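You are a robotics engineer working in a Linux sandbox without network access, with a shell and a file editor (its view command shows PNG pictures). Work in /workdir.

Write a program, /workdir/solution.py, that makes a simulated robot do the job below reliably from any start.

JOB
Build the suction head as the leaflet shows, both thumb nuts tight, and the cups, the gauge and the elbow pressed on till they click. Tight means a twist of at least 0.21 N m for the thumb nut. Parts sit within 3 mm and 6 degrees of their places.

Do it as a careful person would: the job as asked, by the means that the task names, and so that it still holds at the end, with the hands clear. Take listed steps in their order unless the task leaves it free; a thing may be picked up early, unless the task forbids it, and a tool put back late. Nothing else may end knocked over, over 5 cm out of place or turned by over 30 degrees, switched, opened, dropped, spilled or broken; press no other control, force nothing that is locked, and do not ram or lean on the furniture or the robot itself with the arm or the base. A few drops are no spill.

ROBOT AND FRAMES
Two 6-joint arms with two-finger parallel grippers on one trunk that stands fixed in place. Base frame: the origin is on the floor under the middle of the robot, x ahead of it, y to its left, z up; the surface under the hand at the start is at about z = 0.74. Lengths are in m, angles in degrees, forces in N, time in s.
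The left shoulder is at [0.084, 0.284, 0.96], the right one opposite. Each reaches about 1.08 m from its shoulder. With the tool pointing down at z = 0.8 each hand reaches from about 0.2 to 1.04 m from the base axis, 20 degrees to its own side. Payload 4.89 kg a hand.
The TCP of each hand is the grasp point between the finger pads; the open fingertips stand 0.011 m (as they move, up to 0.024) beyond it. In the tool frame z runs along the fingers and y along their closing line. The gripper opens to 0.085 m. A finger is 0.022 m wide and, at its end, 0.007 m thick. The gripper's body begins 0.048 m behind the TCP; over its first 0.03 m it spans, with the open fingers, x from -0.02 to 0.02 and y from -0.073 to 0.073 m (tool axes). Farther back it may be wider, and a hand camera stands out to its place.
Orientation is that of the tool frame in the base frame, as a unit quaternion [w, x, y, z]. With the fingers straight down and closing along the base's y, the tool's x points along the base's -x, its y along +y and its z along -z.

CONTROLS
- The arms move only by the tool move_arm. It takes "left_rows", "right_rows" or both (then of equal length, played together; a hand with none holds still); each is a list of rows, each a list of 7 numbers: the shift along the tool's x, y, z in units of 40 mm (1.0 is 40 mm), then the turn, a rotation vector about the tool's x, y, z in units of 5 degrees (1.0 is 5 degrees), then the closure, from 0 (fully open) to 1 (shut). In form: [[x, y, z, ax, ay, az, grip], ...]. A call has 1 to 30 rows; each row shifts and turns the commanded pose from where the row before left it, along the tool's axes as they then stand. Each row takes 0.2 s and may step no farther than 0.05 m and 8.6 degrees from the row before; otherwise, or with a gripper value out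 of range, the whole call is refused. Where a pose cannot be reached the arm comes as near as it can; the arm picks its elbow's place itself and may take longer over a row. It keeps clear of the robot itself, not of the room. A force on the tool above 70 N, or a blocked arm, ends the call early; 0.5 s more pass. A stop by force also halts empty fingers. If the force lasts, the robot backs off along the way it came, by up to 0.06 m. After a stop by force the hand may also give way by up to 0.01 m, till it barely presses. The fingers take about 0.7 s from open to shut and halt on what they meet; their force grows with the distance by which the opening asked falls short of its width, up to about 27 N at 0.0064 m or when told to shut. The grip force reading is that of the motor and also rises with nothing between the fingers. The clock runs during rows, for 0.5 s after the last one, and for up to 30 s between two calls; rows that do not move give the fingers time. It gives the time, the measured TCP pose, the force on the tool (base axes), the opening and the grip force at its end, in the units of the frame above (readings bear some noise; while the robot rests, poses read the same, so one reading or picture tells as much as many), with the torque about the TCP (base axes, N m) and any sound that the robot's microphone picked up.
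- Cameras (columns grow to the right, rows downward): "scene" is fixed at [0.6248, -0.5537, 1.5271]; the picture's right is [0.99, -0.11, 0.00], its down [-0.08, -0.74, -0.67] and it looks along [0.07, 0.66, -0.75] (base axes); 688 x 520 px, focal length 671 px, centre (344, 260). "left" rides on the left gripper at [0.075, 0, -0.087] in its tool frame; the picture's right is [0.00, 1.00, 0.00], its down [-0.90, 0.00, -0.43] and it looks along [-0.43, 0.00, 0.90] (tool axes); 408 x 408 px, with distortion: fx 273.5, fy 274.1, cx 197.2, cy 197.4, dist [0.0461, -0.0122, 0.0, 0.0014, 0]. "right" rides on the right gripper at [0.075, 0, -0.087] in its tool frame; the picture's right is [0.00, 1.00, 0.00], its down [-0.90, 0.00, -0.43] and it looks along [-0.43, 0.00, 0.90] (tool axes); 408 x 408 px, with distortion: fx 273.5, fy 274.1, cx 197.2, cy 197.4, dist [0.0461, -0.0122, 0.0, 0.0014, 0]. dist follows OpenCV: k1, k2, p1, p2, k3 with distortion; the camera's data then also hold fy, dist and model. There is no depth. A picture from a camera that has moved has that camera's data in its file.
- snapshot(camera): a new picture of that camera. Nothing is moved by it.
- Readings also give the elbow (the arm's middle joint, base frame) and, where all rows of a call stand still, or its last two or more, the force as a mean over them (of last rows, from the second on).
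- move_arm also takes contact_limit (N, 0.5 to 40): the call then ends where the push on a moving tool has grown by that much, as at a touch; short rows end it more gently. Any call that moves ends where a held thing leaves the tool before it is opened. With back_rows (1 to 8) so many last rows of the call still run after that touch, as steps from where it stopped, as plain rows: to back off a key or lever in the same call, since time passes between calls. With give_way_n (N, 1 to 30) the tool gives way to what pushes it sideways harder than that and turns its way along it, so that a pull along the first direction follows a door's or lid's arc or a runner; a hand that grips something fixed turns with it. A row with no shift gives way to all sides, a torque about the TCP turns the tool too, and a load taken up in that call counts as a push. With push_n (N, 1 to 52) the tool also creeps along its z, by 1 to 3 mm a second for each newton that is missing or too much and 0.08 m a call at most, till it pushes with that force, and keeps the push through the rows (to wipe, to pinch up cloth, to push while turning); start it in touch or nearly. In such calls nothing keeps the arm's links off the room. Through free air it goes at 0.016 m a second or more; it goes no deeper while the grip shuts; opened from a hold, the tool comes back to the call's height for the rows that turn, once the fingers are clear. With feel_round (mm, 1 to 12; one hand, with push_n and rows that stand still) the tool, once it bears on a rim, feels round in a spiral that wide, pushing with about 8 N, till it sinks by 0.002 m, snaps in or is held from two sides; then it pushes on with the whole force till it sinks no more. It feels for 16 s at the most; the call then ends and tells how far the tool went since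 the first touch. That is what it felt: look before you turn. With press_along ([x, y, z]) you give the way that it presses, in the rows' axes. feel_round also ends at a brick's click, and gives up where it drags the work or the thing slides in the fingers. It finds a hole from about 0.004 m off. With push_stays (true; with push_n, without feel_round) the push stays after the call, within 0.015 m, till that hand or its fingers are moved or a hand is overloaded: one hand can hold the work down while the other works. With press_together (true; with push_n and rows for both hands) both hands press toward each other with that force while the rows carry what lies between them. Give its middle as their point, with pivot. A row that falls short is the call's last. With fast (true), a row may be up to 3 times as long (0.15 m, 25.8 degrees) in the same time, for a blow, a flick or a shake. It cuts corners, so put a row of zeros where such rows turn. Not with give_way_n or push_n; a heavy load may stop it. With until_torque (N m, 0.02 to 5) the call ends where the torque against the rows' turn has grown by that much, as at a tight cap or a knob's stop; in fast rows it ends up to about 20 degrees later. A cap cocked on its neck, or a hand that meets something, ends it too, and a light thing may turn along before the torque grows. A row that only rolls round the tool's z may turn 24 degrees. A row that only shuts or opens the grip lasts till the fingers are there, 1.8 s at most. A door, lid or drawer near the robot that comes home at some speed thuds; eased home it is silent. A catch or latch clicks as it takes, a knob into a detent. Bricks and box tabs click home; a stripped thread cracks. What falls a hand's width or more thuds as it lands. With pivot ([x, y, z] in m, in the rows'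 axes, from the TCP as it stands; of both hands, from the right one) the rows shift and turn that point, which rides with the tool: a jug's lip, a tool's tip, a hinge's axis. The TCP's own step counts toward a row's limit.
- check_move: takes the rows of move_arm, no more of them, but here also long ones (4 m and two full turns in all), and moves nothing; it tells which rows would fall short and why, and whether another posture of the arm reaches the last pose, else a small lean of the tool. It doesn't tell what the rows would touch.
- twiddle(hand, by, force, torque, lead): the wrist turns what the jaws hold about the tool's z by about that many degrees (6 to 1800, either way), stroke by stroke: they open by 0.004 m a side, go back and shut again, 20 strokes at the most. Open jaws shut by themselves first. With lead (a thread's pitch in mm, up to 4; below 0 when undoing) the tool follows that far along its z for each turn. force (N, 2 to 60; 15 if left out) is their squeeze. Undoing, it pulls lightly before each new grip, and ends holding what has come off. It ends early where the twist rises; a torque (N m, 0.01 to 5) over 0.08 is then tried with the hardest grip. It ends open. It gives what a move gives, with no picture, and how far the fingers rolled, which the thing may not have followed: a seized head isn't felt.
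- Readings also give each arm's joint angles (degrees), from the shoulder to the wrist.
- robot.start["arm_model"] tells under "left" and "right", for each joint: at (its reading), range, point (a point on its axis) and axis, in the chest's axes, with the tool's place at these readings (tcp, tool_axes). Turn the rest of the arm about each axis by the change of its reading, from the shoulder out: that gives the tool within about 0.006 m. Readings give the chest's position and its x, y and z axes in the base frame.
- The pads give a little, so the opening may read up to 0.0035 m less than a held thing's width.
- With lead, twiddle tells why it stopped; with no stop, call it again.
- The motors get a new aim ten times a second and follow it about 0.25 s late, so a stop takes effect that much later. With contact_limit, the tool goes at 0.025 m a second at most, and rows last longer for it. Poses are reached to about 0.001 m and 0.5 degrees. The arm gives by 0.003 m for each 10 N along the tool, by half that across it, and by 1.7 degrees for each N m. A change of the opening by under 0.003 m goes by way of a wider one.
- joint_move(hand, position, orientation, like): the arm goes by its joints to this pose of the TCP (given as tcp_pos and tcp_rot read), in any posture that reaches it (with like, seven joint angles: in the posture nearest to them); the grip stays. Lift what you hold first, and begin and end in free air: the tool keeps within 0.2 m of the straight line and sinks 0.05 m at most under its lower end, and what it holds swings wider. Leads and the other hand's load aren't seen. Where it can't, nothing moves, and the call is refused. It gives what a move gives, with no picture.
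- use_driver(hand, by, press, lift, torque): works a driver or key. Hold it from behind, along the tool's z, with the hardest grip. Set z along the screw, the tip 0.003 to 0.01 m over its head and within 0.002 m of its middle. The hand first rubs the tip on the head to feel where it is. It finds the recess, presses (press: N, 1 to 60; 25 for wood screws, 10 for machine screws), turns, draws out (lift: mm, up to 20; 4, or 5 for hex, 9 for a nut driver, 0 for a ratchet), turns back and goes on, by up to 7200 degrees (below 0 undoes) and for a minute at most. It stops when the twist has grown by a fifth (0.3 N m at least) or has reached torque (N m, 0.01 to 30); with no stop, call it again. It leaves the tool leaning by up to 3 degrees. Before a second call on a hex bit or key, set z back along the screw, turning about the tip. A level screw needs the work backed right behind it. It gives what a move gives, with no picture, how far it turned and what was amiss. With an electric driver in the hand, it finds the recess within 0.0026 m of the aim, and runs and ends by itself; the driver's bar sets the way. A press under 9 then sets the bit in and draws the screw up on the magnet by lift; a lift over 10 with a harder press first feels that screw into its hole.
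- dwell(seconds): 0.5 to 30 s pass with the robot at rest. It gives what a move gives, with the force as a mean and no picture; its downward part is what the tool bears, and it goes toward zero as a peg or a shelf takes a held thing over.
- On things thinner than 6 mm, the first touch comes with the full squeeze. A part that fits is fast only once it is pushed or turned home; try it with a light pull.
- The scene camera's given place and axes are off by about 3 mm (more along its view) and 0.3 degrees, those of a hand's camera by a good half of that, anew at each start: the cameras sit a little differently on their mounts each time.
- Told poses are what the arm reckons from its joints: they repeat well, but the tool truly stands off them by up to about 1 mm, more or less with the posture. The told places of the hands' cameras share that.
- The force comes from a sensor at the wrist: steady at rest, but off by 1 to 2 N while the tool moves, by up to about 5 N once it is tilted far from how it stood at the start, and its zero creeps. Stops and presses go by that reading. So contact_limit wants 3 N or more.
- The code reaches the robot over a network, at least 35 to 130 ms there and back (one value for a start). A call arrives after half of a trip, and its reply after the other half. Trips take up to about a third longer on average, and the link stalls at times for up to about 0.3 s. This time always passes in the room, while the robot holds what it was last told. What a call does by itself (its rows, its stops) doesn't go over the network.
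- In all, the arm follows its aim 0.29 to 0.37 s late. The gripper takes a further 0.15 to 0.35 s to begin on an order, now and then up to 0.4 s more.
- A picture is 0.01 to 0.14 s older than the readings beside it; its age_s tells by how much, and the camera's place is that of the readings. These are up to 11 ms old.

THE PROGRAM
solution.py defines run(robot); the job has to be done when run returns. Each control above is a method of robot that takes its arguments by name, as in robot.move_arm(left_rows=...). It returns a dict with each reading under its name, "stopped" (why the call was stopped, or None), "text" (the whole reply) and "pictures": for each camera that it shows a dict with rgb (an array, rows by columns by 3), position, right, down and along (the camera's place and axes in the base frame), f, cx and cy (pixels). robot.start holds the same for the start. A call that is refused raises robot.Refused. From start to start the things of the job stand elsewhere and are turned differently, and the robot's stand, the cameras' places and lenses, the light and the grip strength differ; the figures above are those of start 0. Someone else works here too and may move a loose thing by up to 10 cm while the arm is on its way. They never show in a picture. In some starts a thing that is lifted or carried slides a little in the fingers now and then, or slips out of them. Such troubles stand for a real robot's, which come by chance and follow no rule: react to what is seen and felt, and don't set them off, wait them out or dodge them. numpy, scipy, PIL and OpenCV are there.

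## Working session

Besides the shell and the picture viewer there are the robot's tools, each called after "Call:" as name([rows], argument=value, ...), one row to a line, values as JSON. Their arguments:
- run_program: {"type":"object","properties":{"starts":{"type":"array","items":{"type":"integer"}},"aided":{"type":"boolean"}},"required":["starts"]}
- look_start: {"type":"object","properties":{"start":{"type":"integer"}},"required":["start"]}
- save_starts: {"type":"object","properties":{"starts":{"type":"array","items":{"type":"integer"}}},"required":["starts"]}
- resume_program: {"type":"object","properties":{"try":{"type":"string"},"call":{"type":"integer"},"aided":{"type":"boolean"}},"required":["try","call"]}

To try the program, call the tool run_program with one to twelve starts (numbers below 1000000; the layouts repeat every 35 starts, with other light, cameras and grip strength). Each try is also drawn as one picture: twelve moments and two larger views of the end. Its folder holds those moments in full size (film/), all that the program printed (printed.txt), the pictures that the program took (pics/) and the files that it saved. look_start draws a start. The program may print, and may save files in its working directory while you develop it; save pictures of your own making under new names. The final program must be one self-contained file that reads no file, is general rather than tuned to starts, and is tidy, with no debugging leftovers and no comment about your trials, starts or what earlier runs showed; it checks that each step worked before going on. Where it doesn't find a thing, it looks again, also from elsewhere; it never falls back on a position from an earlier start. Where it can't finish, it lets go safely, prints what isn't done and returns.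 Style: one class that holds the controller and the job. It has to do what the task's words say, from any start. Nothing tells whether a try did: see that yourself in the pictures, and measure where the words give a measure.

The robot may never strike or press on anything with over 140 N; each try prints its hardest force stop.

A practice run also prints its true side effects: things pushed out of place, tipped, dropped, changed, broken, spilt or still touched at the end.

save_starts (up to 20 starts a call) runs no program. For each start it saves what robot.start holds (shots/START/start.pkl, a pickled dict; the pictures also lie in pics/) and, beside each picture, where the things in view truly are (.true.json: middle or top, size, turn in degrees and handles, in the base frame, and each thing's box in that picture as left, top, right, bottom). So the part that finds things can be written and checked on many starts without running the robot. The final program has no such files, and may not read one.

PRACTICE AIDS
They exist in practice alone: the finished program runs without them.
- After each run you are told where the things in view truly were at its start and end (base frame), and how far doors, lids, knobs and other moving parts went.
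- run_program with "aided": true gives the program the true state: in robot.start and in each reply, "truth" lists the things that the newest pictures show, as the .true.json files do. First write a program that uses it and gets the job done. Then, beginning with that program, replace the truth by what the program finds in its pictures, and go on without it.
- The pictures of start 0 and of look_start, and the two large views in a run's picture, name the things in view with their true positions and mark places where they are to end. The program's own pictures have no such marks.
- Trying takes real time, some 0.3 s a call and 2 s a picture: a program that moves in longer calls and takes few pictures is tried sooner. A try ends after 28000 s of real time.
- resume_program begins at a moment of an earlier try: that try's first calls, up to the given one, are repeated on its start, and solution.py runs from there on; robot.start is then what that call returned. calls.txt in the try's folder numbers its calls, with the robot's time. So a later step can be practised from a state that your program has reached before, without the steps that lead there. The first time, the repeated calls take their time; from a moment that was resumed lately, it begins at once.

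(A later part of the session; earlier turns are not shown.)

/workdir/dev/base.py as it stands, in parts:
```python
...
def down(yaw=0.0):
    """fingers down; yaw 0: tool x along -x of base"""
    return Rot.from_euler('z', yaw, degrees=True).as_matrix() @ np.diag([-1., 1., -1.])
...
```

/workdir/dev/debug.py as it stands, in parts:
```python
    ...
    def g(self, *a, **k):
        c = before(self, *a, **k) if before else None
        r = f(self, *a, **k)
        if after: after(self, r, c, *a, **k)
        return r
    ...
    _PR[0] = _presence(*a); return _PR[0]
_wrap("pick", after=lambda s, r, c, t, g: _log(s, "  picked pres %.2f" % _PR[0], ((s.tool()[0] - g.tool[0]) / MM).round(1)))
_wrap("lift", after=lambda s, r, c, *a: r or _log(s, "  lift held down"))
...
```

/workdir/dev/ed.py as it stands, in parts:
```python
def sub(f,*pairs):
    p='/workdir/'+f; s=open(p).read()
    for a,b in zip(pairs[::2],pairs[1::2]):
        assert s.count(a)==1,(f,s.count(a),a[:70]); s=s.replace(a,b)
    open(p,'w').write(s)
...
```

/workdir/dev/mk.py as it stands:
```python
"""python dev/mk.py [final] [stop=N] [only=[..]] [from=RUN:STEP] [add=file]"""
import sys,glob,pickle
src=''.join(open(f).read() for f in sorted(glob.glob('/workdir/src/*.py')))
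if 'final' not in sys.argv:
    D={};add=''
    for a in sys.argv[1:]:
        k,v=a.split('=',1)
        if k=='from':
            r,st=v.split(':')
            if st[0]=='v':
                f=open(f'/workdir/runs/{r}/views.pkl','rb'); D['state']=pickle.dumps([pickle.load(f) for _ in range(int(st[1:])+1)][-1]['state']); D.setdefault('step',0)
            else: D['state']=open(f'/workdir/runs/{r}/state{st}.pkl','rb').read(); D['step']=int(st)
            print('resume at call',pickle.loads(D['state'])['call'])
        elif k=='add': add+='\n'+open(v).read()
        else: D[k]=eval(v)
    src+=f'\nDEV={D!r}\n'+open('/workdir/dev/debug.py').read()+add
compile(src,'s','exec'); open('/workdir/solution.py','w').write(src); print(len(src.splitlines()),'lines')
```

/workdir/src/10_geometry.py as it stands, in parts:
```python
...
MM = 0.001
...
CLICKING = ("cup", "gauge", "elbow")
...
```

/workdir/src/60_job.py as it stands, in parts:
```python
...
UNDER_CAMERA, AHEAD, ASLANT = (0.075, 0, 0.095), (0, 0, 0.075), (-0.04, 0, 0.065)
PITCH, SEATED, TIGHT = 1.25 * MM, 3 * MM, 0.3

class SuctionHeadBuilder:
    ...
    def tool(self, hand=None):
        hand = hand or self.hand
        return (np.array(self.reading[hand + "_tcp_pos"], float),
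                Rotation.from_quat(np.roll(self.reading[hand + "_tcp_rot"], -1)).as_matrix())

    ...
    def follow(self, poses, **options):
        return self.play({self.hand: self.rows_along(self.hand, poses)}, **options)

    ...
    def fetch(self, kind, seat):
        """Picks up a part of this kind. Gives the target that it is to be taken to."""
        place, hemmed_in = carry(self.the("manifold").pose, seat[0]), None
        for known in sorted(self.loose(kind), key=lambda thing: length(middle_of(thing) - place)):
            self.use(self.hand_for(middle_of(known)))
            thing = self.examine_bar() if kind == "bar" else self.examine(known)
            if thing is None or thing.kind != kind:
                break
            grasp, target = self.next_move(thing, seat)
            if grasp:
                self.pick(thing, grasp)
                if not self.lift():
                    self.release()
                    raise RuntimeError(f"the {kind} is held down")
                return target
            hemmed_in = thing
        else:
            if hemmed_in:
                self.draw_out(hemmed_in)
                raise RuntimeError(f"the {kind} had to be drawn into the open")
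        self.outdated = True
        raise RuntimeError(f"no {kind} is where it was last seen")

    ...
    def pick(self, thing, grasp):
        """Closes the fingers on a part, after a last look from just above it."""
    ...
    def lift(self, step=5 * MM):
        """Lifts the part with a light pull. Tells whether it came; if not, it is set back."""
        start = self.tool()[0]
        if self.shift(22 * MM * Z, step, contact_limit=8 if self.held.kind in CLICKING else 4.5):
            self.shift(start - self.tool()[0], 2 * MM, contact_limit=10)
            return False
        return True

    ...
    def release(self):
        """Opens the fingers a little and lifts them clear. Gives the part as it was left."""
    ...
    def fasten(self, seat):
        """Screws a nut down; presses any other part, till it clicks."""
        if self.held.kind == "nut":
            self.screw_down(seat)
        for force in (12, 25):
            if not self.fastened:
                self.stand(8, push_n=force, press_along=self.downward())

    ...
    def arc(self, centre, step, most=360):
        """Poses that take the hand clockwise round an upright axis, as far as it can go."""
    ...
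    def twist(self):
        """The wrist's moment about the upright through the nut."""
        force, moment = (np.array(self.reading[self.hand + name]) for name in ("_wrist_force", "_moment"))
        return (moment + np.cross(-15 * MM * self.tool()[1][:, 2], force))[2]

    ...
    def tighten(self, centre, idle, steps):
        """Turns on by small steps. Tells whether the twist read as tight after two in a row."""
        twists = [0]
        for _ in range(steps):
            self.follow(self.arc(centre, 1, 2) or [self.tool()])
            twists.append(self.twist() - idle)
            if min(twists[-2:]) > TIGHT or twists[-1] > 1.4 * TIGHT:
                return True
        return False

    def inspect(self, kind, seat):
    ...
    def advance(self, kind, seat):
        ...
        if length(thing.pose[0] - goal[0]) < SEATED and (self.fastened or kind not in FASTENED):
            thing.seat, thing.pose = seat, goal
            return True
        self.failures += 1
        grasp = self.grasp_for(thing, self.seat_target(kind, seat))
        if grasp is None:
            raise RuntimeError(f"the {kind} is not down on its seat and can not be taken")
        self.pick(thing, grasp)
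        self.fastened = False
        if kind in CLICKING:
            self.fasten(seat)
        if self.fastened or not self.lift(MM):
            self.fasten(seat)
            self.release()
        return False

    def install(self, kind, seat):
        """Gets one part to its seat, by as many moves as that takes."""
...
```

View /workdir/v/a.png

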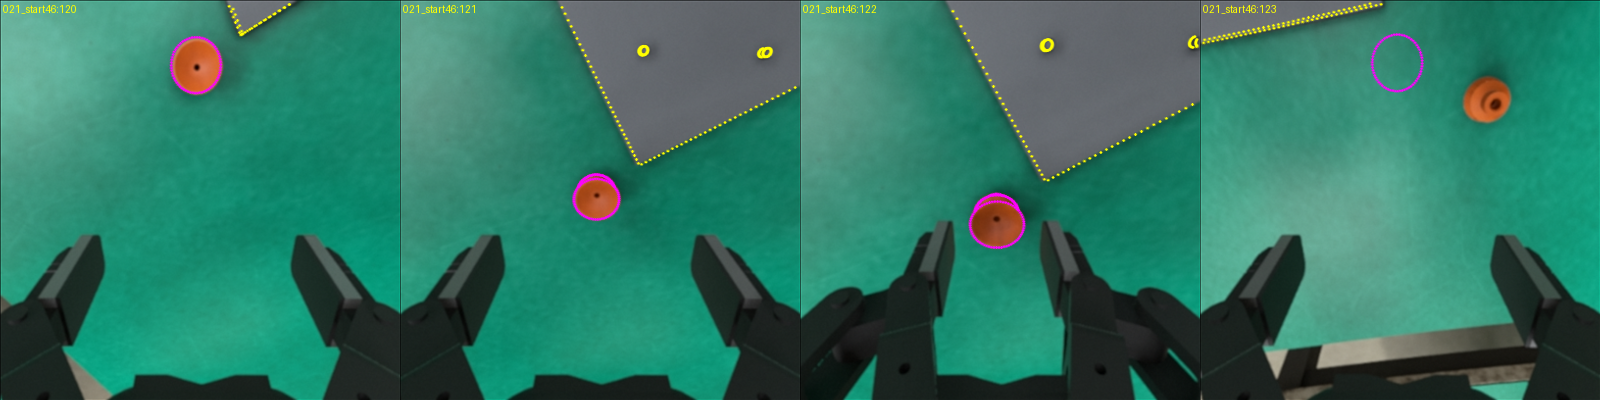

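```bash
cd /workdir; grep -n "STEP" runs/021_start76/log.txt
```

```text
1:[0 t0 r0] == STEP 0 stem
17:[55 t120 r360] == STEP 1 stem
29:[74 t148 r392] == STEP 2 stem
42:[97 t196 r447] == STEP 3 stem
54:[118 t235 r478] == STEP 4 sleeve
65:[140 t273 r514] == STEP 5 sleeve
76:[160 t303 r541] == STEP 6 sleeve
87:[180 t333 r566] == STEP 7 sleeve
98:[200 t364 r593] == STEP 8 bar
109:[219 t389 r612] == STEP 9 nut
131:[302 t531 r761] == STEP 10 nut
209:[978 t1320 r1719] == STEP 11 cup
221:[997 t1344 r1735] == STEP 12 cup
233:[1016 t1369 r1753] == STEP 13 cup
245:[1035 t1394 r1770] == STEP 14 cup
257:[1055 t1422 r1792] == STEP 15 gauge
269:[1076 t1459 r1818] == STEP 16 elbow
```

```bash
cd /workdir && sed -n 109,209p runs/021_start76/log.txt | cut -c1-260
```

```text
[219 t389 r612] == STEP 9 nut
[223 t393 r616]  examine v76 right nut(0.58 [ 0.7487 -0.2465  0.7555] tilt0) [ 0.1 -0.1  0. ] new: []
[223 t393 r616]  move right cost 0.06 lean 0->0 open 0.042 to seat
[228 t400 r621]   hold v77 d [-0.3   0.03 -0.  ] [-0.  0. -0.] sup 0.69 gap 27.1
[228 t400 r621]   picked pres 0.73 [-0.2 -0.   0. ]
[231 t406 r625]   hold v78 d [-0.   -0.   -0.06] [-0. -0.  0.] sup 0.63 gap 27.1
[231 t406 r625]   refit v78 manifold [-0.46  0.18] 0.04 sup 0.83
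[233 t408 r627]   lined [-0.28 -0.23 16.86] [ 0.19 -0.04 -0.2 ]
[234 t410 r628]   lowered [ 0.12 -0.13  7.46] [-0.2, 1.1, 1.0] stop
[237 t414 r631]   refit v79 manifold [0.11 0.19] -0.16 sup 0.55
[243 t427 r643]   refit v80 manifold [-0.01 -0.06] 0.05 sup 0.55
[249 t440 r655]   refit v81 manifold [ 0.   -0.05] 0.01 sup 0.57
[255 t452 r668]   refit v82 manifold [ 0.19 -0.03] -0.01 sup 0.57
[261 t467 r681]   refit v83 manifold [ 0.06 -0.07] 0.01 sup 0.58
[267 t478 r692]   refit v84 manifold [-0.26  0.  ] -0.03 sup 0.59
[273 t490 r704]   refit v85 manifold [0.27 0.23] 0.08 sup 0.58
[279 t499 r713]   refit v86 manifold [-0.35  0.14] -0.09 sup 0.58
[283 t510 r731]    play {'fast': False, 'until_torque': 0.1} went [ 0.2 -1.  -0.8] F [0.9, -0.5, 0.2] M -0.07 stopped in row 9 (right hand): the torque grew by the amount asked; the commanded pose is now the measured one []
[286 t514 r734]   refit v87 manifold [-0.18 -0.06] 0.01 sup 0.50
[298 t527 r758]   tighten True idle 0.01 [0.07, 0.11, 0.18, 0.18, 0.2, 0.25, 0.22, 0.22, 0.33, 0.35]
[302 t531 r761]   refit v88 manifold [-0.16 -0.43] -0.39 sup 0.56
[302 t531 r761]  INSPECT v88+1 nut 0.62 [ 0.   0.  -1.8] True
[302 t531 r761] == STEP 10 nut
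[306 t537 r766]  examine v91 right nut(0.56 [ 0.715  -0.3902  0.751 ] tilt35) [-0.   0.8  0.9] new: []
[306 t537 r766]  move right cost 1.97 lean 25->10 open 0.042 to seat
[311 t545 r771]   hold v92 d [-0.26 -0.12 -0.13] [-0.  0. -0.] sup 0.66 gap 28.1
[311 t545 r771]   picked pres 0.75 [ 0.2 -0.2  0.3]
[314 t549 r776]   hold v93 d [ 0.   -0.04  0.02] [0. 0. 0.] sup 0.72 gap 28.1
[314 t549 r776]   refit v93 manifold [0.98 0.17] 0.48 sup 0.62
[316 t551 r777]   lined [-0.2   0.58 17.35] [0.29 0.03 0.08]
[317 t554 r779]   lowered [-0.41  0.13  7.56] [0.3, 0.0, 0.3] stop
[320 t558 r782]   refit v94 manifold [ 0.46 -0.  ] -0.2 sup 0.54
[326 t569 r795]   refit v95 manifold [0.11 0.13] 0.21 sup 0.52
[332 t581 r808]   refit v96 manifold [-0.04 -0.19] -0.03 sup 0.53
[338 t592 r821]   refit v97 manifold [ 0.13 -0.15] 0.14 sup 0.55
[344 t603 r835]   refit v98 manifold [-0.3   0.26] -0.05 sup 0.51
[350 t615 r850]   refit v99 manifold [ 0.43 -0.05] -0.12 sup 0.50
[356 t627 r870]   refit v100 manifold [ 0.2  -0.32] 0.11 sup 0.53
[362 t635 r883]   refit v101 manifold [0.25 0.25] -0.0 sup 0.51
[366 t648 r903]    play {'fast': False, 'until_torque': 0.1} went [-17.4  12.   -0.2] F [-2.5, -0.7, 0.9] M -0.18 stopped in row 9 (right hand): the torque grew by the amount asked; the commanded pose is now the measured one []
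[369 t650 r906]   refit v102 manifold [-0.37 -0.38] -0.01 sup 0.52
[401 t686 r959]   tighten False idle 0.01 [0.23, 0.25, 0.28, 0.28, 0.23, 0.22, 0.29, 0.22, 0.19, 0.21, 0.14, 0.13, 0.14, 0.13, 0.11, 0.09, 0.1, 0.03, 0.13, 0.18, 0.25, 0.25, 0.2, 0.21, 0.16, 0.2, 0.17, 0.14, 0.09, 0.08]
[404 t691 r963]   refit v103 manifold [0.51 0.62] 0.16 sup 0.49
[407 t694 r966]    play {'fast': False, 'until_torque': 0.1} went [-0.3  0.   0. ] F [0.5, 1.8, 0.0] M -0.13 stopped in row 2 (right hand): the torque grew by the amount asked; the commanded pose is now the measured one []
[410 t697 r968]   refit v104 manifold [-0.07 -0.28] 0.01 sup 0.48
[442 t732 r1017]   tighten False idle -0.01 [0.17, 0.17, 0.14, 0.01, 0.1, 0.13, 0.06, 0.07, -0.01, 0.12, 0.21, 0.24, 0.28, 0.27, 0.2, 0.22, 0.2, 0.21, 0.15, 0.13, 0.07, 0.1, 0.07, 0.06, 0.03, 0.14, 0.19, 0.26, 0.25, 0.2]
[445 t735 r1019]   refit v105 manifold [-0.19 -0.35] -0.19 sup 0.51
[448 t739 r1022]    play {'fast': False, 'until_torque': 0.1} went [-0.4  0.   0. ] F [0.1, 0.9, 1.1] M -0.08 stopped in row 2 (right hand): the torque grew by the amount asked; the commanded pose is now the measured one []
[451 t741 r1025]   refit v106 manifold [-0.08 -0.04] 0.03 sup 0.50
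[483 t777 r1071]   tighten False idle 0.01 [0.23, 0.13, 0.17, 0.15, 0.13, 0.13, 0.11, 0.04, 0.02, -0.02, 0.1, 0.24, 0.22, 0.25, 0.31, 0.21, 0.25, 0.25, 0.25, 0.27, 0.09, 0.1, 0.19, 0.2, 0.25, 0.2, 0.12, 0.13, 0.2, 0.13]
[486 t780 r1074]   refit v107 manifold [-1.54  1.43] -0.74 sup 0.53
[489 t783 r1077]    play {'fast': False, 'until_torque': 0.1} went [-0.1  0.1  0. ] F [1.1, 0.3, -0.4] M -0.03 stopped in row 2 (right hand): the torque grew by the amount asked; the commanded pose is now the measured one []
[492 t785 r1079]   refit v108 manifold [-0.24  0.05] -0.07 sup 0.51
[524 t821 r1125]   tighten False idle -0.00 [0.28, 0.21, 0.22, 0.24, 0.15, 0.17, 0.13, 0.12, 0.16, 0.09, 0.04, 0.02, 0.1, 0.21, 0.32, 0.3, 0.24, 0.2, 0.2, 0.18, 0.16, 0.1, 0.1, 0.12, 0.08, 0.08, 0.01, 0.09, 0.14, 0.2]
[527 t825 r1128]   refit v109 manifold [-0.33 -0.05] -0.17 sup 0.52
[530 t828 r1131]    play {'fast': False, 'until_torque': 0.1} went [-0.1  0.   0. ] F [1.0, 1.7, -0.2] M -0.01 stopped in row 2 (right hand): the torque grew by the amount asked; the commanded pose is now the measured one []
[533 t831 r1133]   refit v110 manifold [ 0.4  -0.23] -0.08 sup 0.51
[565 t866 r1179]   tighten False idle 0.00 [0.24, 0.3, 0.23, 0.22, 0.18, 0.21, 0.14, 0.09, 0.08, 0.09, 0.05, 0.01, 0.09, 0.14, 0.26, 0.3, 0.27, 0.24, 0.22, 0.2, 0.18, 0.12, 0.13, 0.04, 0.09, 0.09, 0.06, 0.01, 0.13, 0.16]
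[568 t870 r1182]   refit v111 manifold [-0.47 -0.3 ] -0.1 sup 0.51
[571 t873 r1186]    play {'fast': False, 'until_torque': 0.1} went [-0.1 -0.1  0. ] F [-0.6, -0.2, 0.8] M -0.15 stopped in row 2 (right hand): the torque grew by the amount asked; the commanded pose is now the measured one []
[574 t876 r1188]   refit v112 manifold [0.03 0.12] 0.01 sup 0.50
[606 t912 r1233]   tighten False idle 0.01 [0.28, 0.31, 0.28, 0.24, 0.25, 0.2, 0.2, 0.18, 0.15, 0.15, 0.09, 0.08, -0.01, 0.13, 0.12, 0.28, 0.3, 0.27, 0.2, 0.2, 0.21, 0.15, 0.16, 0.14, 0.12, 0.1, 0.08, 0.01, 0.1, 0.17]
[609 t915 r1237]   refit v113 manifold [-0.11 -0.37] -0.18 sup 0.52
[612 t918 r1240]    play {'fast': False, 'until_torque': 0.1} went [ 0.4 -0.2  0. ] F [1.7, 1.8, 0.3] M -0.15 stopped in row 2 (right hand): the torque grew by the amount asked; the commanded pose is now the measured one []
[615 t921 r1242]   refit v114 manifold [-0.33  0.08] 0.02 sup 0.50
[647 t956 r1289]   tighten False idle 0.02 [0.28, 0.28, 0.32, 0.29, 0.26, 0.14, 0.15, 0.18, 0.14, 0.12, 0.05, 0.07, -0.11, 0.06, 0.13, 0.25, 0.26, 0.25, 0.23, 0.2, 0.21, 0.16, 0.13, 0.18, 0.11, 0.04, 0.07, 0.04, 0.0, 0.14]
[650 t959 r1292]   refit v115 manifold [ 0.17 -0.42] -0.19 sup 0.50
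[653 t963 r1295]    play {'fast': False, 'until_torque': 0.1} went [ 0.1 -0.1  0. ] F [1.5, 1.6, 0.1] M -0.18 stopped in row 2 (right hand): the torque grew by the amount asked; the commanded pose is now the measured one []
[656 t965 r1298]   refit v116 manifold [ 0.2 -0. ] -0.08 sup 0.50
[688 t1001 r1342]   tighten False idle 0.02 [0.24, 0.31, 0.29, 0.28, 0.21, 0.22, 0.2, 0.2, 0.15, 0.17, 0.12, 0.07, 0.06, 0.0, 0.13, 0.19, 0.23, 0.3, 0.21, 0.17, 0.17, 0.18, 0.17, 0.17, 0.13, 0.11, 0.13, 0.07, 0.01, 0.02]
[691 t1004 r1345]   refit v117 manifold [-0.54 -0.15] -0.01 sup 0.52
[694 t1007 r1348]    play {'fast': False, 'until_torque': 0.1} went [-0.7  0.3 -0.2] F [0.3, 2.3, -0.4] M -0.24 stopped in row 2 (right hand): the torque grew by the amount asked; the commanded pose is now the measured one []
[697 t1010 r1350]   refit v118 manifold [ 0.34 -0.17] 0.01 sup 0.50
[729 t1045 r1394]   tighten False idle 0.05 [0.23, 0.32, 0.32, 0.28, 0.28, 0.27, 0.23, 0.2, 0.19, 0.12, 0.15, 0.11, 0.09, 0.06, 0.04, 0.18, 0.26, 0.32, 0.34, 0.3, 0.19, 0.23, 0.13, 0.2, 0.16, 0.15, 0.07, 0.11, 0.11, 0.09]
[732 t1048 r1397]   refit v119 manifold [-0.71  0.08] -0.1 sup 0.53
[735 t1052 r1401]    play {'fast': False, 'until_torque': 0.1} went [ 0.2 -0.4  0. ] F [0.4, 0.2, 0.8] M -0.21 stopped in row 2 (right hand): the torque grew by the amount asked; the commanded pose is now the measured one []
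[738 t1055 r1403]   refit v120 manifold [0.39 0.09] -0.11 sup 0.50
[770 t1090 r1446]   tighten False idle 0.03 [0.21, 0.3, 0.23, 0.25, 0.24, 0.22, 0.19, 0.19, 0.15, 0.03, 0.09, 0.09, 0.05, 0.04, 0.06, 0.15, 0.22, 0.28, 0.21, 0.2, 0.19, 0.17, 0.16, 0.17, 0.16, 0.07, 0.1, 0.07, 0.01, 0.03]
[773 t1094 r1449]   refit v121 manifold [-0.25 -0.41] -0.15 sup 0.50
[776 t1097 r1452]    play {'fast': False, 'until_torque': 0.1} went [-0.3 -0.3  0. ] F [1.3, 1.3, 0.0] M -0.19 stopped in row 2 (right hand): the torque grew by the amount asked; the commanded pose is now the measured one []
[779 t1100 r1455]   refit v122 manifold [-0.18 -0.07] 0.01 sup 0.51
[811 t1135 r1499]   tighten False idle 0.00 [0.28, 0.28, 0.29, 0.27, 0.2, 0.2, 0.18, 0.16, 0.16, 0.13, 0.1, 0.09, 0.05, -0.05, 0.11, 0.21, 0.28, 0.26, 0.25, 0.21, 0.21, 0.21, 0.16, 0.15, 0.09, 0.13, -0.01, 0.03, 0.02, 0.11]
[814 t1138 r1504]   refit v123 manifold [-0.08  0.07] -0.16 sup 0.51
[817 t1142 r1507]    play {'fast': False, 'until_torque': 0.1} went [-0.1 -0.3  0.1] F [1.8, 1.5, -0.2] M -0.21 stopped in row 2 (right hand): the torque grew by the amount asked; the commanded pose is now the measured one []
[820 t1144 r1510]   refit v124 manifold [ 0.05 -0.29] -0.03 sup 0.49
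[852 t1180 r1557]   tighten False idle 0.03 [0.24, 0.34, 0.29, 0.25, 0.22, 0.18, 0.18, 0.16, 0.15, 0.1, 0.12, 0.07, -0.04, -0.02, 0.14, 0.17, 0.24, 0.28, 0.17, 0.22, 0.17, 0.19, 0.14, 0.15, 0.1, 0.1, 0.05, -0.0, -0.0, 0.13]
[855 t1184 r1560]   refit v125 manifold [-0.61 -0.48] -0.13 sup 0.50
[858 t1187 r1563]    play {'fast': False, 'until_torque': 0.1} went [-0.2 -0.2  0. ] F [0.2, 0.9, 0.2] M -0.15 stopped in row 2 (right hand): the torque grew by the amount asked; the commanded pose is now the measured one []
[861 t1190 r1565]   refit v126 manifold [0.35 0.1 ] -0.18 sup 0.53
[893 t1225 r1609]   tighten False idle -0.01 [0.19, 0.21, 0.12, 0.1, 0.12, 0.06, 0.06, -0.05, 0.05, 0.17, 0.25, 0.29, 0.25, 0.19, 0.2, 0.13, 0.12, 0.15, 0.15, 0.06, 0.04, 0.09, 0.01, 0.05, 0.14, 0.21, 0.23, 0.25, 0.22, 0.18]
[896 t1228 r1612]   refit v127 manifold [-0.64 -0.13] 0.19 sup 0.52
[899 t1232 r1615]    play {'fast': False, 'until_torque': 0.1} went [-0.3  0.  -0.1] F [0.2, 1.2, -0.1] M -0.09 stopped in row 2 (right hand): the torque grew by the amount asked; the commanded pose is now the measured one []
[902 t1234 r1617]   refit v128 manifold [ 0.16 -0.18] -0.1 sup 0.53
[934 t1270 r1664]   tighten False idle -0.03 [0.21, 0.21, 0.19, 0.15, 0.17, 0.14, 0.08, 0.04, -0.0, 0.15, 0.2, 0.23, 0.27, 0.19, 0.2, 0.19, 0.13, 0.16, 0.11, 0.08, 0.08, 0.09, 0.04, 0.0, 0.09, 0.18, 0.27, 0.23, 0.22, 0.17]
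[937 t1274 r1667]   refit v129 manifold [-0.37 -0.03] -0.04 sup 0.52
[940 t1278 r1670]    play {'fast': False, 'until_torque': 0.1} went [-0.2  0.   0. ] F [0.4, 1.6, 0.1] M -0.15 stopped in row 2 (right hand): the torque grew by the amount asked; the commanded pose is now the measured one []
[943 t1280 r1672]   refit v130 manifold [ 0.16 -0.  ] -0.08 sup 0.47
[974 t1315 r1715]   tighten True idle -0.04 [0.21, 0.14, 0.18, 0.17, 0.08, 0.07, 0.09, -0.03, -0.02, 0.13, 0.19, 0.23, 0.27, 0.16, 0.19, 0.16, 0.14, 0.14, 0.12, 0.1, 0.09, 0.07, -0.06, -0.01, 0.03, 0.16, 0.23, 0.29, 0.27]
[978 t1320 r1719]   refit v131 manifold [-0.17 -0.34] -0.04 sup 0.69
[978 t1320 r1719]  INSPECT v131+1 nut 0.65 [-0.3 -0.2 -0.3] True
[978 t1320 r1719] == STEP 11 cup
```

```bash
cd /workdir && for d in runs/021_* runs/018_* runs/020_*; do echo $d; grep "tighten" $d/log.txt | head -4 | cut -d' ' -f6- | cut -c1-220; done; cat src/50_grasps.py
```

```text
runs/021_start46
tighten True idle -0.01 [0.08, 0.11, 0.13, 0.13, 0.21, 0.24, 0.27, 0.22, 0.24, 0.32, 0.31]
tighten True idle -0.01 [0.07, 0.13, 0.16, 0.13, 0.12, 0.23, 0.28, 0.3, 0.32]
runs/021_start47
tighten True idle 0.01 [0.12, 0.13, 0.15, 0.19, 0.13, 0.2, 0.27, 0.21, 0.14, 0.19, 0.27, 0.17, 0.28, 0.31, 0.31, 0.4, 0.36]
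tighten True idle 0.03 [0.12, 0.19, 0.21, 0.22, 0.18, 0.19, 0.2, 0.26, 0.33, 0.37]
runs/021_start48
tighten True idle 0.01 [0.14, 0.15, 0.19, 0.21, 0.22, 0.26, 0.31, 0.29, 0.32, 0.38]
tighten True idle 0.01 [0.17, 0.14, 0.18, 0.22, 0.21, 0.25, 0.29, 0.33, 0.28, 0.25, 0.23, 0.21, 0.15, 0.21, 0.3, 0.36, 0.37]
runs/021_start50
tighten True idle -0.03 [0.13, 0.15, 0.18, 0.27, 0.24, 0.29, 0.33]
tighten True idle 0.01 [-0.02, 0.13, 0.19, 0.12, 0.21, 0.2, 0.15, 0.19, 0.08, 0.11, 0.23, 0.24, 0.4, 0.41]
runs/021_start51
tighten True idle -0.00 [0.07, 0.08, 0.13, 0.1, 0.12, 0.17, 0.22, 0.23, 0.17, 0.24, 0.25, 0.34, 0.27, 0.33, 0.36]
tighten True idle 0.02 [0.15, 0.13, 0.19, 0.22, 0.21, 0.24, 0.36, 0.38]
runs/021_start54
tighten True idle -0.00 [0.07, 0.12, 0.12, 0.15, 0.17, 0.23, 0.21, 0.23, 0.25, 0.19, 0.19, 0.19, 0.18, 0.14, 0.11, 0.04, 0.12, 0.18, 0.26, 0.27, 0.32, 0.35]
tighten True idle 0.04 [0.13, 0.14, 0.16, 0.18, 0.22, 0.22, 0.24, 0.26, 0.26, 0.21, 0.21, 0.2, 0.17, 0.14, 0.04, 0.09, 0.18, 0.26, 0.3, 0.31, 0.34, 0.39, 0.4]
runs/021_start58
tighten True idle 0.01 [0.14, 0.16, 0.17, 0.16, 0.21, 0.24, 0.27, 0.29, 0.32, 0.36]
tighten True idle -0.03 [0.06, 0.1, 0.12, 0.14, 0.14, 0.14, 0.14, 0.14, 0.1, 0.07, 0.12, 0.15, 0.19, 0.28, 0.29]
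runs/021_start59
tighten True idle -0.00 [0.13, 0.13, 0.14, 0.21, 0.14, 0.27, 0.19, 0.23, 0.27, 0.28, 0.41, 0.42]
tighten True idle 0.02 [0.11, 0.12, 0.19, 0.25, 0.25, 0.33, 0.3, 0.37, 0.43]
runs/021_start60
tighten True idle -0.01 [0.09, 0.05, 0.07, 0.17, 0.15, 0.2, 0.21, 0.1, 0.19, 0.23, 0.23, 0.28, 0.27, 0.3, 0.29, 0.42]
tighten True idle -0.00 [0.11, 0.05, 0.07, 0.18, 0.14, 0.21, 0.26, 0.17, 0.14, 0.15, 0.22, 0.23, 0.27, 0.3, 0.34, 0.33]
runs/021_start61
tighten True idle -0.01 [0.1, 0.14, 0.16, 0.14, 0.11, 0.16, 0.19, 0.22, 0.22, 0.25, 0.29, 0.27, 0.36, 0.38]
tighten True idle -0.01 [0.14, 0.12, 0.17, 0.19, 0.15, 0.15, 0.13, 0.1, 0.21, 0.23, 0.22, 0.28, 0.33, 0.31]
runs/021_start74
tighten True idle -0.03 [0.09, 0.09, 0.11, 0.1, 0.2, 0.2, 0.14, 0.26, 0.32, 0.32]
tighten True idle -0.02 [0.08, 0.08, 0.12, 0.14, 0.09, 0.16, 0.11, 0.12, 0.2, 0.18, 0.21, 0.26, 0.27, 0.28, 0.31, 0.38]
runs/021_start76
tighten True idle 0.01 [0.07, 0.11, 0.18, 0.18, 0.2, 0.25, 0.22, 0.22, 0.33, 0.35]
tighten False idle 0.01 [0.23, 0.25, 0.28, 0.28, 0.23, 0.22, 0.29, 0.22, 0.19, 0.21, 0.14, 0.13, 0.14, 0.13, 0.11, 0.09, 0.1, 0.03, 0.13, 0.18, 0.25, 0.25, 0.2, 0.21, 0.16, 0.2, 0.17, 0.14, 0.09, 0.08]
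tighten False idle -0.01 [0.17, 0.17, 0.14, 0.01, 0.1, 0.13, 0.06, 0.07, -0.01, 0.12, 0.21, 0.24, 0.28, 0.27, 0.2, 0.22, 0.2, 0.21, 0.15, 0.13, 0.07, 0.1, 0.07, 0.06, 0.03, 0.14, 0.19, 0.26, 0.25, 0.2]
tighten False idle 0.01 [0.23, 0.13, 0.17, 0.15, 0.13, 0.13, 0.11, 0.04, 0.02, -0.02, 0.1, 0.24, 0.22, 0.25, 0.31, 0.21, 0.25, 0.25, 0.25, 0.27, 0.09, 0.1, 0.19, 0.2, 0.25, 0.2, 0.12, 0.13, 0.2, 0.13]
runs/018_start35
tighten True idle 0.02 [0.12, 0.13, 0.11, 0.15, 0.19, 0.18, 0.28, 0.21, 0.26, 0.18, 0.19, 0.2, 0.16, 0.17, 0.15, 0.09, 0.16, 0.26, 0.25, 0.3, 0.31, 0.34, 0.44]
tighten True idle 0.03 [0.13, 0.16, 0.17, 0.18, 0.21, 0.2, 0.27, 0.25, 0.27, 0.37, 0.36]
runs/018_start38
tighten True idle -0.00 [0.15, 0.13, 0.21, 0.17, 0.24, 0.3, 0.37, 0.38]
tighten True idle -0.01 [0.11, 0.14, 0.13, 0.16, 0.2, 0.12, 0.23, 0.21, 0.3, 0.31]
runs/018_start39
tighten True idle 0.02 [0.12, 0.07, 0.09, 0.14, 0.2, 0.19, 0.19, 0.25, 0.28, 0.27, 0.35, 0.42]
runs/018_start41
runs/018_start43
tighten True idle -0.00 [0.04, 0.09, 0.19, 0.21, 0.26, 0.19, 0.19, 0.28, 0.35, 0.35]
tighten False idle 0.04 [0.12, 0.16, 0.19, 0.13, 0.2, 0.26, 0.21, 0.21, 0.18, 0.16, 0.16, 0.29, 0.35, 0.28, 0.26]
tighten True idle 0.01 [0.23, 0.23, 0.28, 0.37, 0.33]
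runs/018_start44
tighten True idle -0.01 [0.08, 0.11, 0.15, 0.22, 0.18, 0.18, 0.27, 0.19, 0.28, 0.33, 0.42]
tighten True idle -0.04 [0.06, 0.08, 0.04, 0.09, 0.1, 0.17, 0.17, 0.21, 0.22, 0.25, 0.25, 0.3, 0.31]
runs/018_start45
tighten True idle 0.01 [0.16, 0.17, 0.19, 0.23, 0.23, 0.21, 0.2, 0.17, 0.18, 0.15, 0.13, 0.13, 0.11, 0.03, 0.16, 0.19, 0.31, 0.27, 0.36, 0.32]
tighten True idle 0.00 [0.08, 0.11, 0.08, 0.05, 0.11, 0.11, 0.12, 0.15, 0.21, 0.23, 0.26, 0.26, 0.22, 0.33, 0.38]
runs/018_start52
tighten True idle 0.00 [0.13, 0.14, 0.17, 0.2, 0.22, 0.26, 0.25, 0.31, 0.34]
tighten True idle -0.00 [0.12, 0.1, 0.13, 0.15, 0.19, 0.24, 0.22, 0.28, 0.28, 0.29, 0.28, 0.34, 0.38]
runs/018_start53
tighten True idle -0.02 [0.1, 0.14, 0.16, 0.19, 0.21, 0.2, 0.26, 0.27, 0.33, 0.32]
tighten True idle -0.01 [0.08, 0.11, 0.12, 0.11, 0.11, 0.09, 0.02, 0.09, 0.13, 0.15, 0.2, 0.22, 0.21, 0.26, 0.3, 0.28, 0.34, 0.35]
runs/018_start55
tighten True idle 0.00 [0.09, 0.17, 0.18, 0.13, 0.14, 0.24, 0.25, 0.25, 0.3, 0.28, 0.43]
tighten True idle 0.00 [0.09, 0.07, 0.11, 0.12, 0.18, 0.15, 0.12, 0.13, 0.12, 0.19, 0.19, 0.28, 0.23, 0.27, 0.35, 0.32]
runs/018_start56
tighten True idle -0.00 [0.14, 0.14, 0.18, 0.23, 0.23, 0.31, 0.3]
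tighten True idle -0.02 [0.09, 0.13, 0.15, 0.16, 0.15, 0.15, 0.18, 0.21, 0.23, 0.23, 0.37, 0.33]
runs/018_start59
runs/020_start39


# ---------------------------------------------------------------- grasps

def lean_of(axes):
    return angle(axes[:, 2], -Z)


def tilt_of(pose):
    return angle(pose[1][:, 2], Z)


def same_looking(kind):
    """The turns about its own axis that leave a part as it was."""
    return [turn(Z, spin) for spin in range(0, 360, {"elbow": 360, "bar": 180}.get(kind, 15))]


@lru_cache(maxsize=None)
def grips(kind):
    """Each way to close on a part: the tool's axes and the point between the pads, in its frame.

    aside and depth tell where the middle of the fingertips should be, seen from that point.
    """
    part, height, found = PARTS[kind], SHAPES[kind].corners[:, 2].max() / MM, []

    def add(axes, x, band, width, depth, cost):
        for aside in (0,) if kind == "bar" else (0, -6, 6):
            found.append(Record(axes=axes, point=np.array([x, 0, np.mean(band)]) * MM, band=band,
                                width=width * MM, aside=aside * MM, depth=depth * MM,
                                cost=cost + abs(aside) / 8))

    if kind == "elbow":
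        sides = [(0, 0, 0, 15), (180, 0, 0, 15), (90, 0, 6.8, 28.5), (270, 0, 6.8, 28.5)]
    elif kind == "bar":
        sides = [(0, cant, x, 24) for cant in range(-15, 16, 3) for x in (-102, -55, -30, 0, 30, 55, 102)]
    else:
        sides = [(0, 0, 0, {"stem": 8, "sleeve": 16, "nut": 28, "cup": 28, "gauge": 40}[kind])]
    for (spin, cant, x, usual), pitch in itertools.product(sides, range(-180, 180, 5)):
        band, width = BELLOWS if kind == "cup" and abs(pitch) > 110 else (part.band, usual)
        add(turn(Z, spin) @ turn(X, cant) @ FINGERS_DOWN @ turn(Y, pitch), x, band, width,
            np.mean(band) - part.tip, (cant / 7) ** 2 + (x / 55) ** 2)
    for (band, width), pitch in itertools.product(STEM_ENDS * (kind == "stem"), range(-180, 180, 10)):
        add(FINGERS_DOWN @ turn(Y, pitch), 0, band, width, 5, 2)
    for spin in {"bar": [], "elbow": range(0, 360, 10)}.get(kind, [0]):
        for end in (90, -90):
            add(turn(Z, spin) @ turn(X, end), 0, (0, height), height, 6, 1)
    return found


def tool_on_part(grip, floors):
    """The tool's pose in the part's frame that gives the pads the most of the part's band.

    floors are pairs (up, height) that the fingertips must keep above. Gives (contact 0..1, pose).
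    """
    aside, depth = np.mgrid[-16:16.1:1, -4:16:0.5].reshape(2, -1, 1) * MM
    tips = grip.point + aside * grip.axes[:, 0] + depth * grip.axes[:, 2]
    band = grip.point * [1, 1, 0] + np.linspace(*grip.band, 19)[:, None] * MM * Z
    local = (band - tips[:, None]) @ grip.axes
    within = np.minimum(11 * MM - abs(local[..., 0]), -local[..., 2]) / MM
    contact = np.minimum(1, within.clip(0, 1).mean(1) * max(1.1, np.ptp(grip.band) / 14))
    for up, height in floors:
        corner = abs(up @ grip.axes) @ [11 * MM, grip.width / 2 + 12 * MM, 0]
        contact[tips @ up - corner < height] = 0
    best = np.argmax(contact - 10 * abs(aside[:, 0] - grip.aside) - 8 * abs(depth[:, 0] - grip.depth))
    return contact[best], (tips[best] - fingertip(grip.width) * grip.axes[:, 2], grip.axes)


def tightness(room):
    return np.inf if room < 0.5 * MM else 2 * max(0, 1 - room / (9 * MM)) ** 2


def best_placing(hand, hold, width, target, points, roll, margin=0):
    """The easiest of the target's poses for a part held like this: (cost, pose)."""
    options, best = [], (np.inf, None)
    for cost, pose in target.poses:
        tool = chain(pose, inverse(hold))
        lean = lean_of(tool[1])
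        if lean < target.lean + 3 and reaches(hand, tool, target.slide + 20 * MM, margin):
            options.append((cost + target.care * (lean / 30) ** 2
                            + abs(posture(hand, tool).roll - roll) / 1000, pose, tool))
    for cost, pose, tool in sorted(options, key=first):
        if cost > best[0] - 0.05:
            break
        cost += tightness(clearance(hand, tool, width + 8 * MM, points) + 1.5 * MM - margin / 2)
        if cost < best[0] and target.leads_on(pose):
            best = cost, pose
    return best


def best_grasp(thing, ground, target, points, rolls, doubt):
    """The easiest grasp with which either hand gets the thing to the target, or None."""
    position, axes = thing.pose
    if thing.kind not in ("elbow", "bar") and 3 < tilt_of(thing.pose) < 177:
        axes = turn(Z, heading(axes[:, 2])) @ turn(Y, tilt_of(thing.pose))
    ups = np.unique([pose[1][2].round(3) for _, pose in target.poses], axis=0)
    poses = [(position, axes @ spin) for spin in same_looking(thing.kind)]
    options, placings, best = [], {}, Record(cost=np.inf)
    for grip, up in itertools.product(grips(thing.kind), ups):
        end_lean = angle(-grip.axes[:, 2], up)
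        for pose in poses if end_lean < target.lean + 1 else ():
            rough = chain(pose, (grip.point - 15 * MM * grip.axes[:, 2], grip.axes))
            for hand in SIDES if lean_of(rough[1]) < 61 else ():
                arm = posture(hand, rough)
                if arm.spare > -0.01:
                    cost = (grip.cost + (lean_of(rough[1]) / 30) ** 2 + abs(arm.roll - rolls[hand]) / 1000
                            + doubt * np.random.rand())
                    options.append((cost + target.care * (end_lean / 30) ** 2, cost, hand, pose, grip, up))
    for least, cost, hand, pose, grip, up in sorted(options, key=first):
        if least > best.cost - 0.05:
            break
        end_floor = (PARTS[thing.kind].lowest * MM if target.board
                     else (thing.model.corners @ up).min() + 2 * MM)
        contact, on_part = tool_on_part(grip, [(pose[1][2], ground + 1.5 * MM - position[2]), (up, end_floor)])
        tool = chain(pose, on_part)
        if contact < (0.45 if target.board else 0.3) or not reaches(hand, tool, 0.05):
            continue
        key = hand, id(grip), on_part[0].tobytes()
        if key not in placings:
            placings[key] = best_placing(hand, inverse(on_part), grip.width, target, points, 0, 3 * MM)[0]
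        cost += placings[key] + 3 * (1 - contact)
        for slack, risk in ((7 * MM, 0), (4 * MM, 0.5), (2.5 * MM, 2)) if cost < best.cost else ():
            total = cost + risk + tightness(min(
                clearance(hand, tool, grip.width + extra, points) for extra in (0, 2 * slack)))
            if total < best.cost:
                best = Record(cost=total, hand=hand, tool=tool, pose=pose, grip=grip,
                              opening=min(WIDE_OPEN, grip.width + 2 * slack), lean=angle(-grip.axes[:, 2], up))
    return best if best.cost < np.inf else None


def best_drag(thing, points, table, doubt):
    """How shut fingers best slide a part away from the points: (hand, pose on its top, level way)."""
    cloud, tree = carry(thing.pose, thing.model.cloud), cKDTree(points)
    top = cloud[cloud[:, 2] > cloud[:, 2].max() - 1.5 * MM].mean(0)

    def freedom(way):
        rooms = [min(tree.query(cloud + share * way)[0].min(), from_edge(table, cloud + 2 * way).min()) / share
                 for share in (0.25, 0.5, 1)]
        return np.minimum(rooms, 0.04).mean() + doubt * MM * np.random.rand()

    ways = sorted((0.03 * turn(Z, yaw) @ X for yaw in range(0, 360, 20)), key=freedom, reverse=True)
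    for way, lean, ahead, roll, hand in itertools.product(
            ways[:8], (0, 15, 30), (0, 0.1, 0.2), range(-90, 91, 15), SIDES):
        pointing = turn(np.cross(top - SHOULDERS[hand], Z), lean) @ -Z
        axes = tool_pose(hand, top, pointing, roll)[1]
        corner = np.clip(-10 * axes[2], -1, 1) * [9 * MM, 6 * MM, 0] + fingertip(0) * Z
        tool = top + ahead * way - axes @ corner, axes
        if all(reaches(hand, pose, 0.05) and clearance(hand, pose, 2 * MM, points) > MM
               for pose in (shifted(tool, share * way) for share in (0, 0.5, 1))):
            return hand, tool, way
    raise RuntimeError(f"the fingers can't get at the {thing.kind}")


def free_spots(points, table, count=3):
    """Bare places on the table that both hands reach, the best first."""
    cells = grid((0.64, 0, TABLE), 0.2, 0.3, 0.01).reshape(-1, 3)
    room = np.minimum(cKDTree(points[:, :2]).query(cells[:, :2])[0], from_edge(table, cells) - 0.035)
    farthest = np.max([length((cells - shoulder)[:, :2]) for shoulder in SHOULDERS.values()], axis=0)
    merit = (np.minimum(room, 0.08) + 3 * np.minimum(room, 0.035) - np.maximum(farthest - 0.85, 0)
             - 0.05 * length(cells - cells.mean(0)))
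    spots = []
    for _ in range(count):
        spots.append(cells[merit.argmax()])
        merit[(length(cells - spots[-1]) < 0.06) | (room < 0.035)] -= 1
    return spots
```

```bash
cd /workdir && cat dev/ed.py && python - <<'EOF'
exec(open('/workdir/dev/ed.py').read())
sub(J, '''        self.pick(thing, grasp)
        self.fastened = False
        if kind in CLICKING:
            self.fasten(seat)
        if self.fastened or not self.lift(MM):
            self.fasten(seat)
            self.release()
''', '''        self.fastened = False
        self.pick(thing, grasp)
        if kind in CLICKING:
            self.fasten(seat)
        if self.fastened or not self.lift(MM):
            self.fasten(seat)
            self.fastened |= self.failures > 3
            self.release()
''',
'''        for force in (12, 25):
''', '''        for force in (12, 25, 1):
''',
'''        """Screws a nut down; presses any other part, till it clicks."""''',
'''        """Screws a nut down. Presses any other part till it clicks, or else eases off again."""''',
'''        """Turns on by small steps. Tells whether the twist read as tight after two in a row."""
        twists = [0]
        for _ in range(steps):
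            self.follow(self.arc(centre, 1, 2) or [self.tool()])
            twists.append(self.twist() - idle)
            if min(twists[-2:]) > TIGHT or twists[-1] > 1.4 * TIGHT:
                return True
        return False
''', '''        """Turns on by small steps, till the twist is well over tight or the fingers slip round.

        Tells whether two readings in a row showed the nut to be tight.
        """
        twists = [0]
        for _ in range(steps):
            self.follow(self.arc(centre, 1, 2) or [self.tool()])
            twists.append(self.twist() - idle)
            if min(twists[-2:]) > TIGHT + 0.09 or twists[-1] > 2 * TIGHT:
                return True
        return np.minimum(twists[1:], twists[:-1])[:-6].max(initial=0) > TIGHT + 0.03
''',
'PITCH, SEATED, TIGHT = 1.25 * MM, 3 * MM, 0.3', 'PITCH, SEATED, TIGHT = 1.25 * MM, 3 * MM, 0.21')
sub(D, '''((s.tool()[0] - g.tool[0]) / MM).round(1)))''', '''((s.tool()[0] - g.tool[0]) / MM).round(1), "grip", s.reading[s.hand + "_finger_force"]))''')
EOF
python dev/mk.py
```

```text
def sub(f,*pairs):
    p='/workdir/'+f; s=open(p).read()
    for a,b in zip(pairs[::2],pairs[1::2]):
        assert s.count(a)==1,(f,s.count(a),a[:70]); s=s.replace(a,b)
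    open(p,'w').write(s)
def block(f,start,end,new):
    p='/workdir/'+f; s=open(p).read(); a=s.index(start); b=s.index(end,a+1) if end else len(s)
    open(p,'w').write(s[:a]+new+s[b:])
G,V,F,A,GR,J,D='src/10_geometry.py','src/20_vision.py','src/30_finding.py','src/40_arms.py','src/50_grasps.py','src/60_job.py','dev/debug.py'
1802 lines
```

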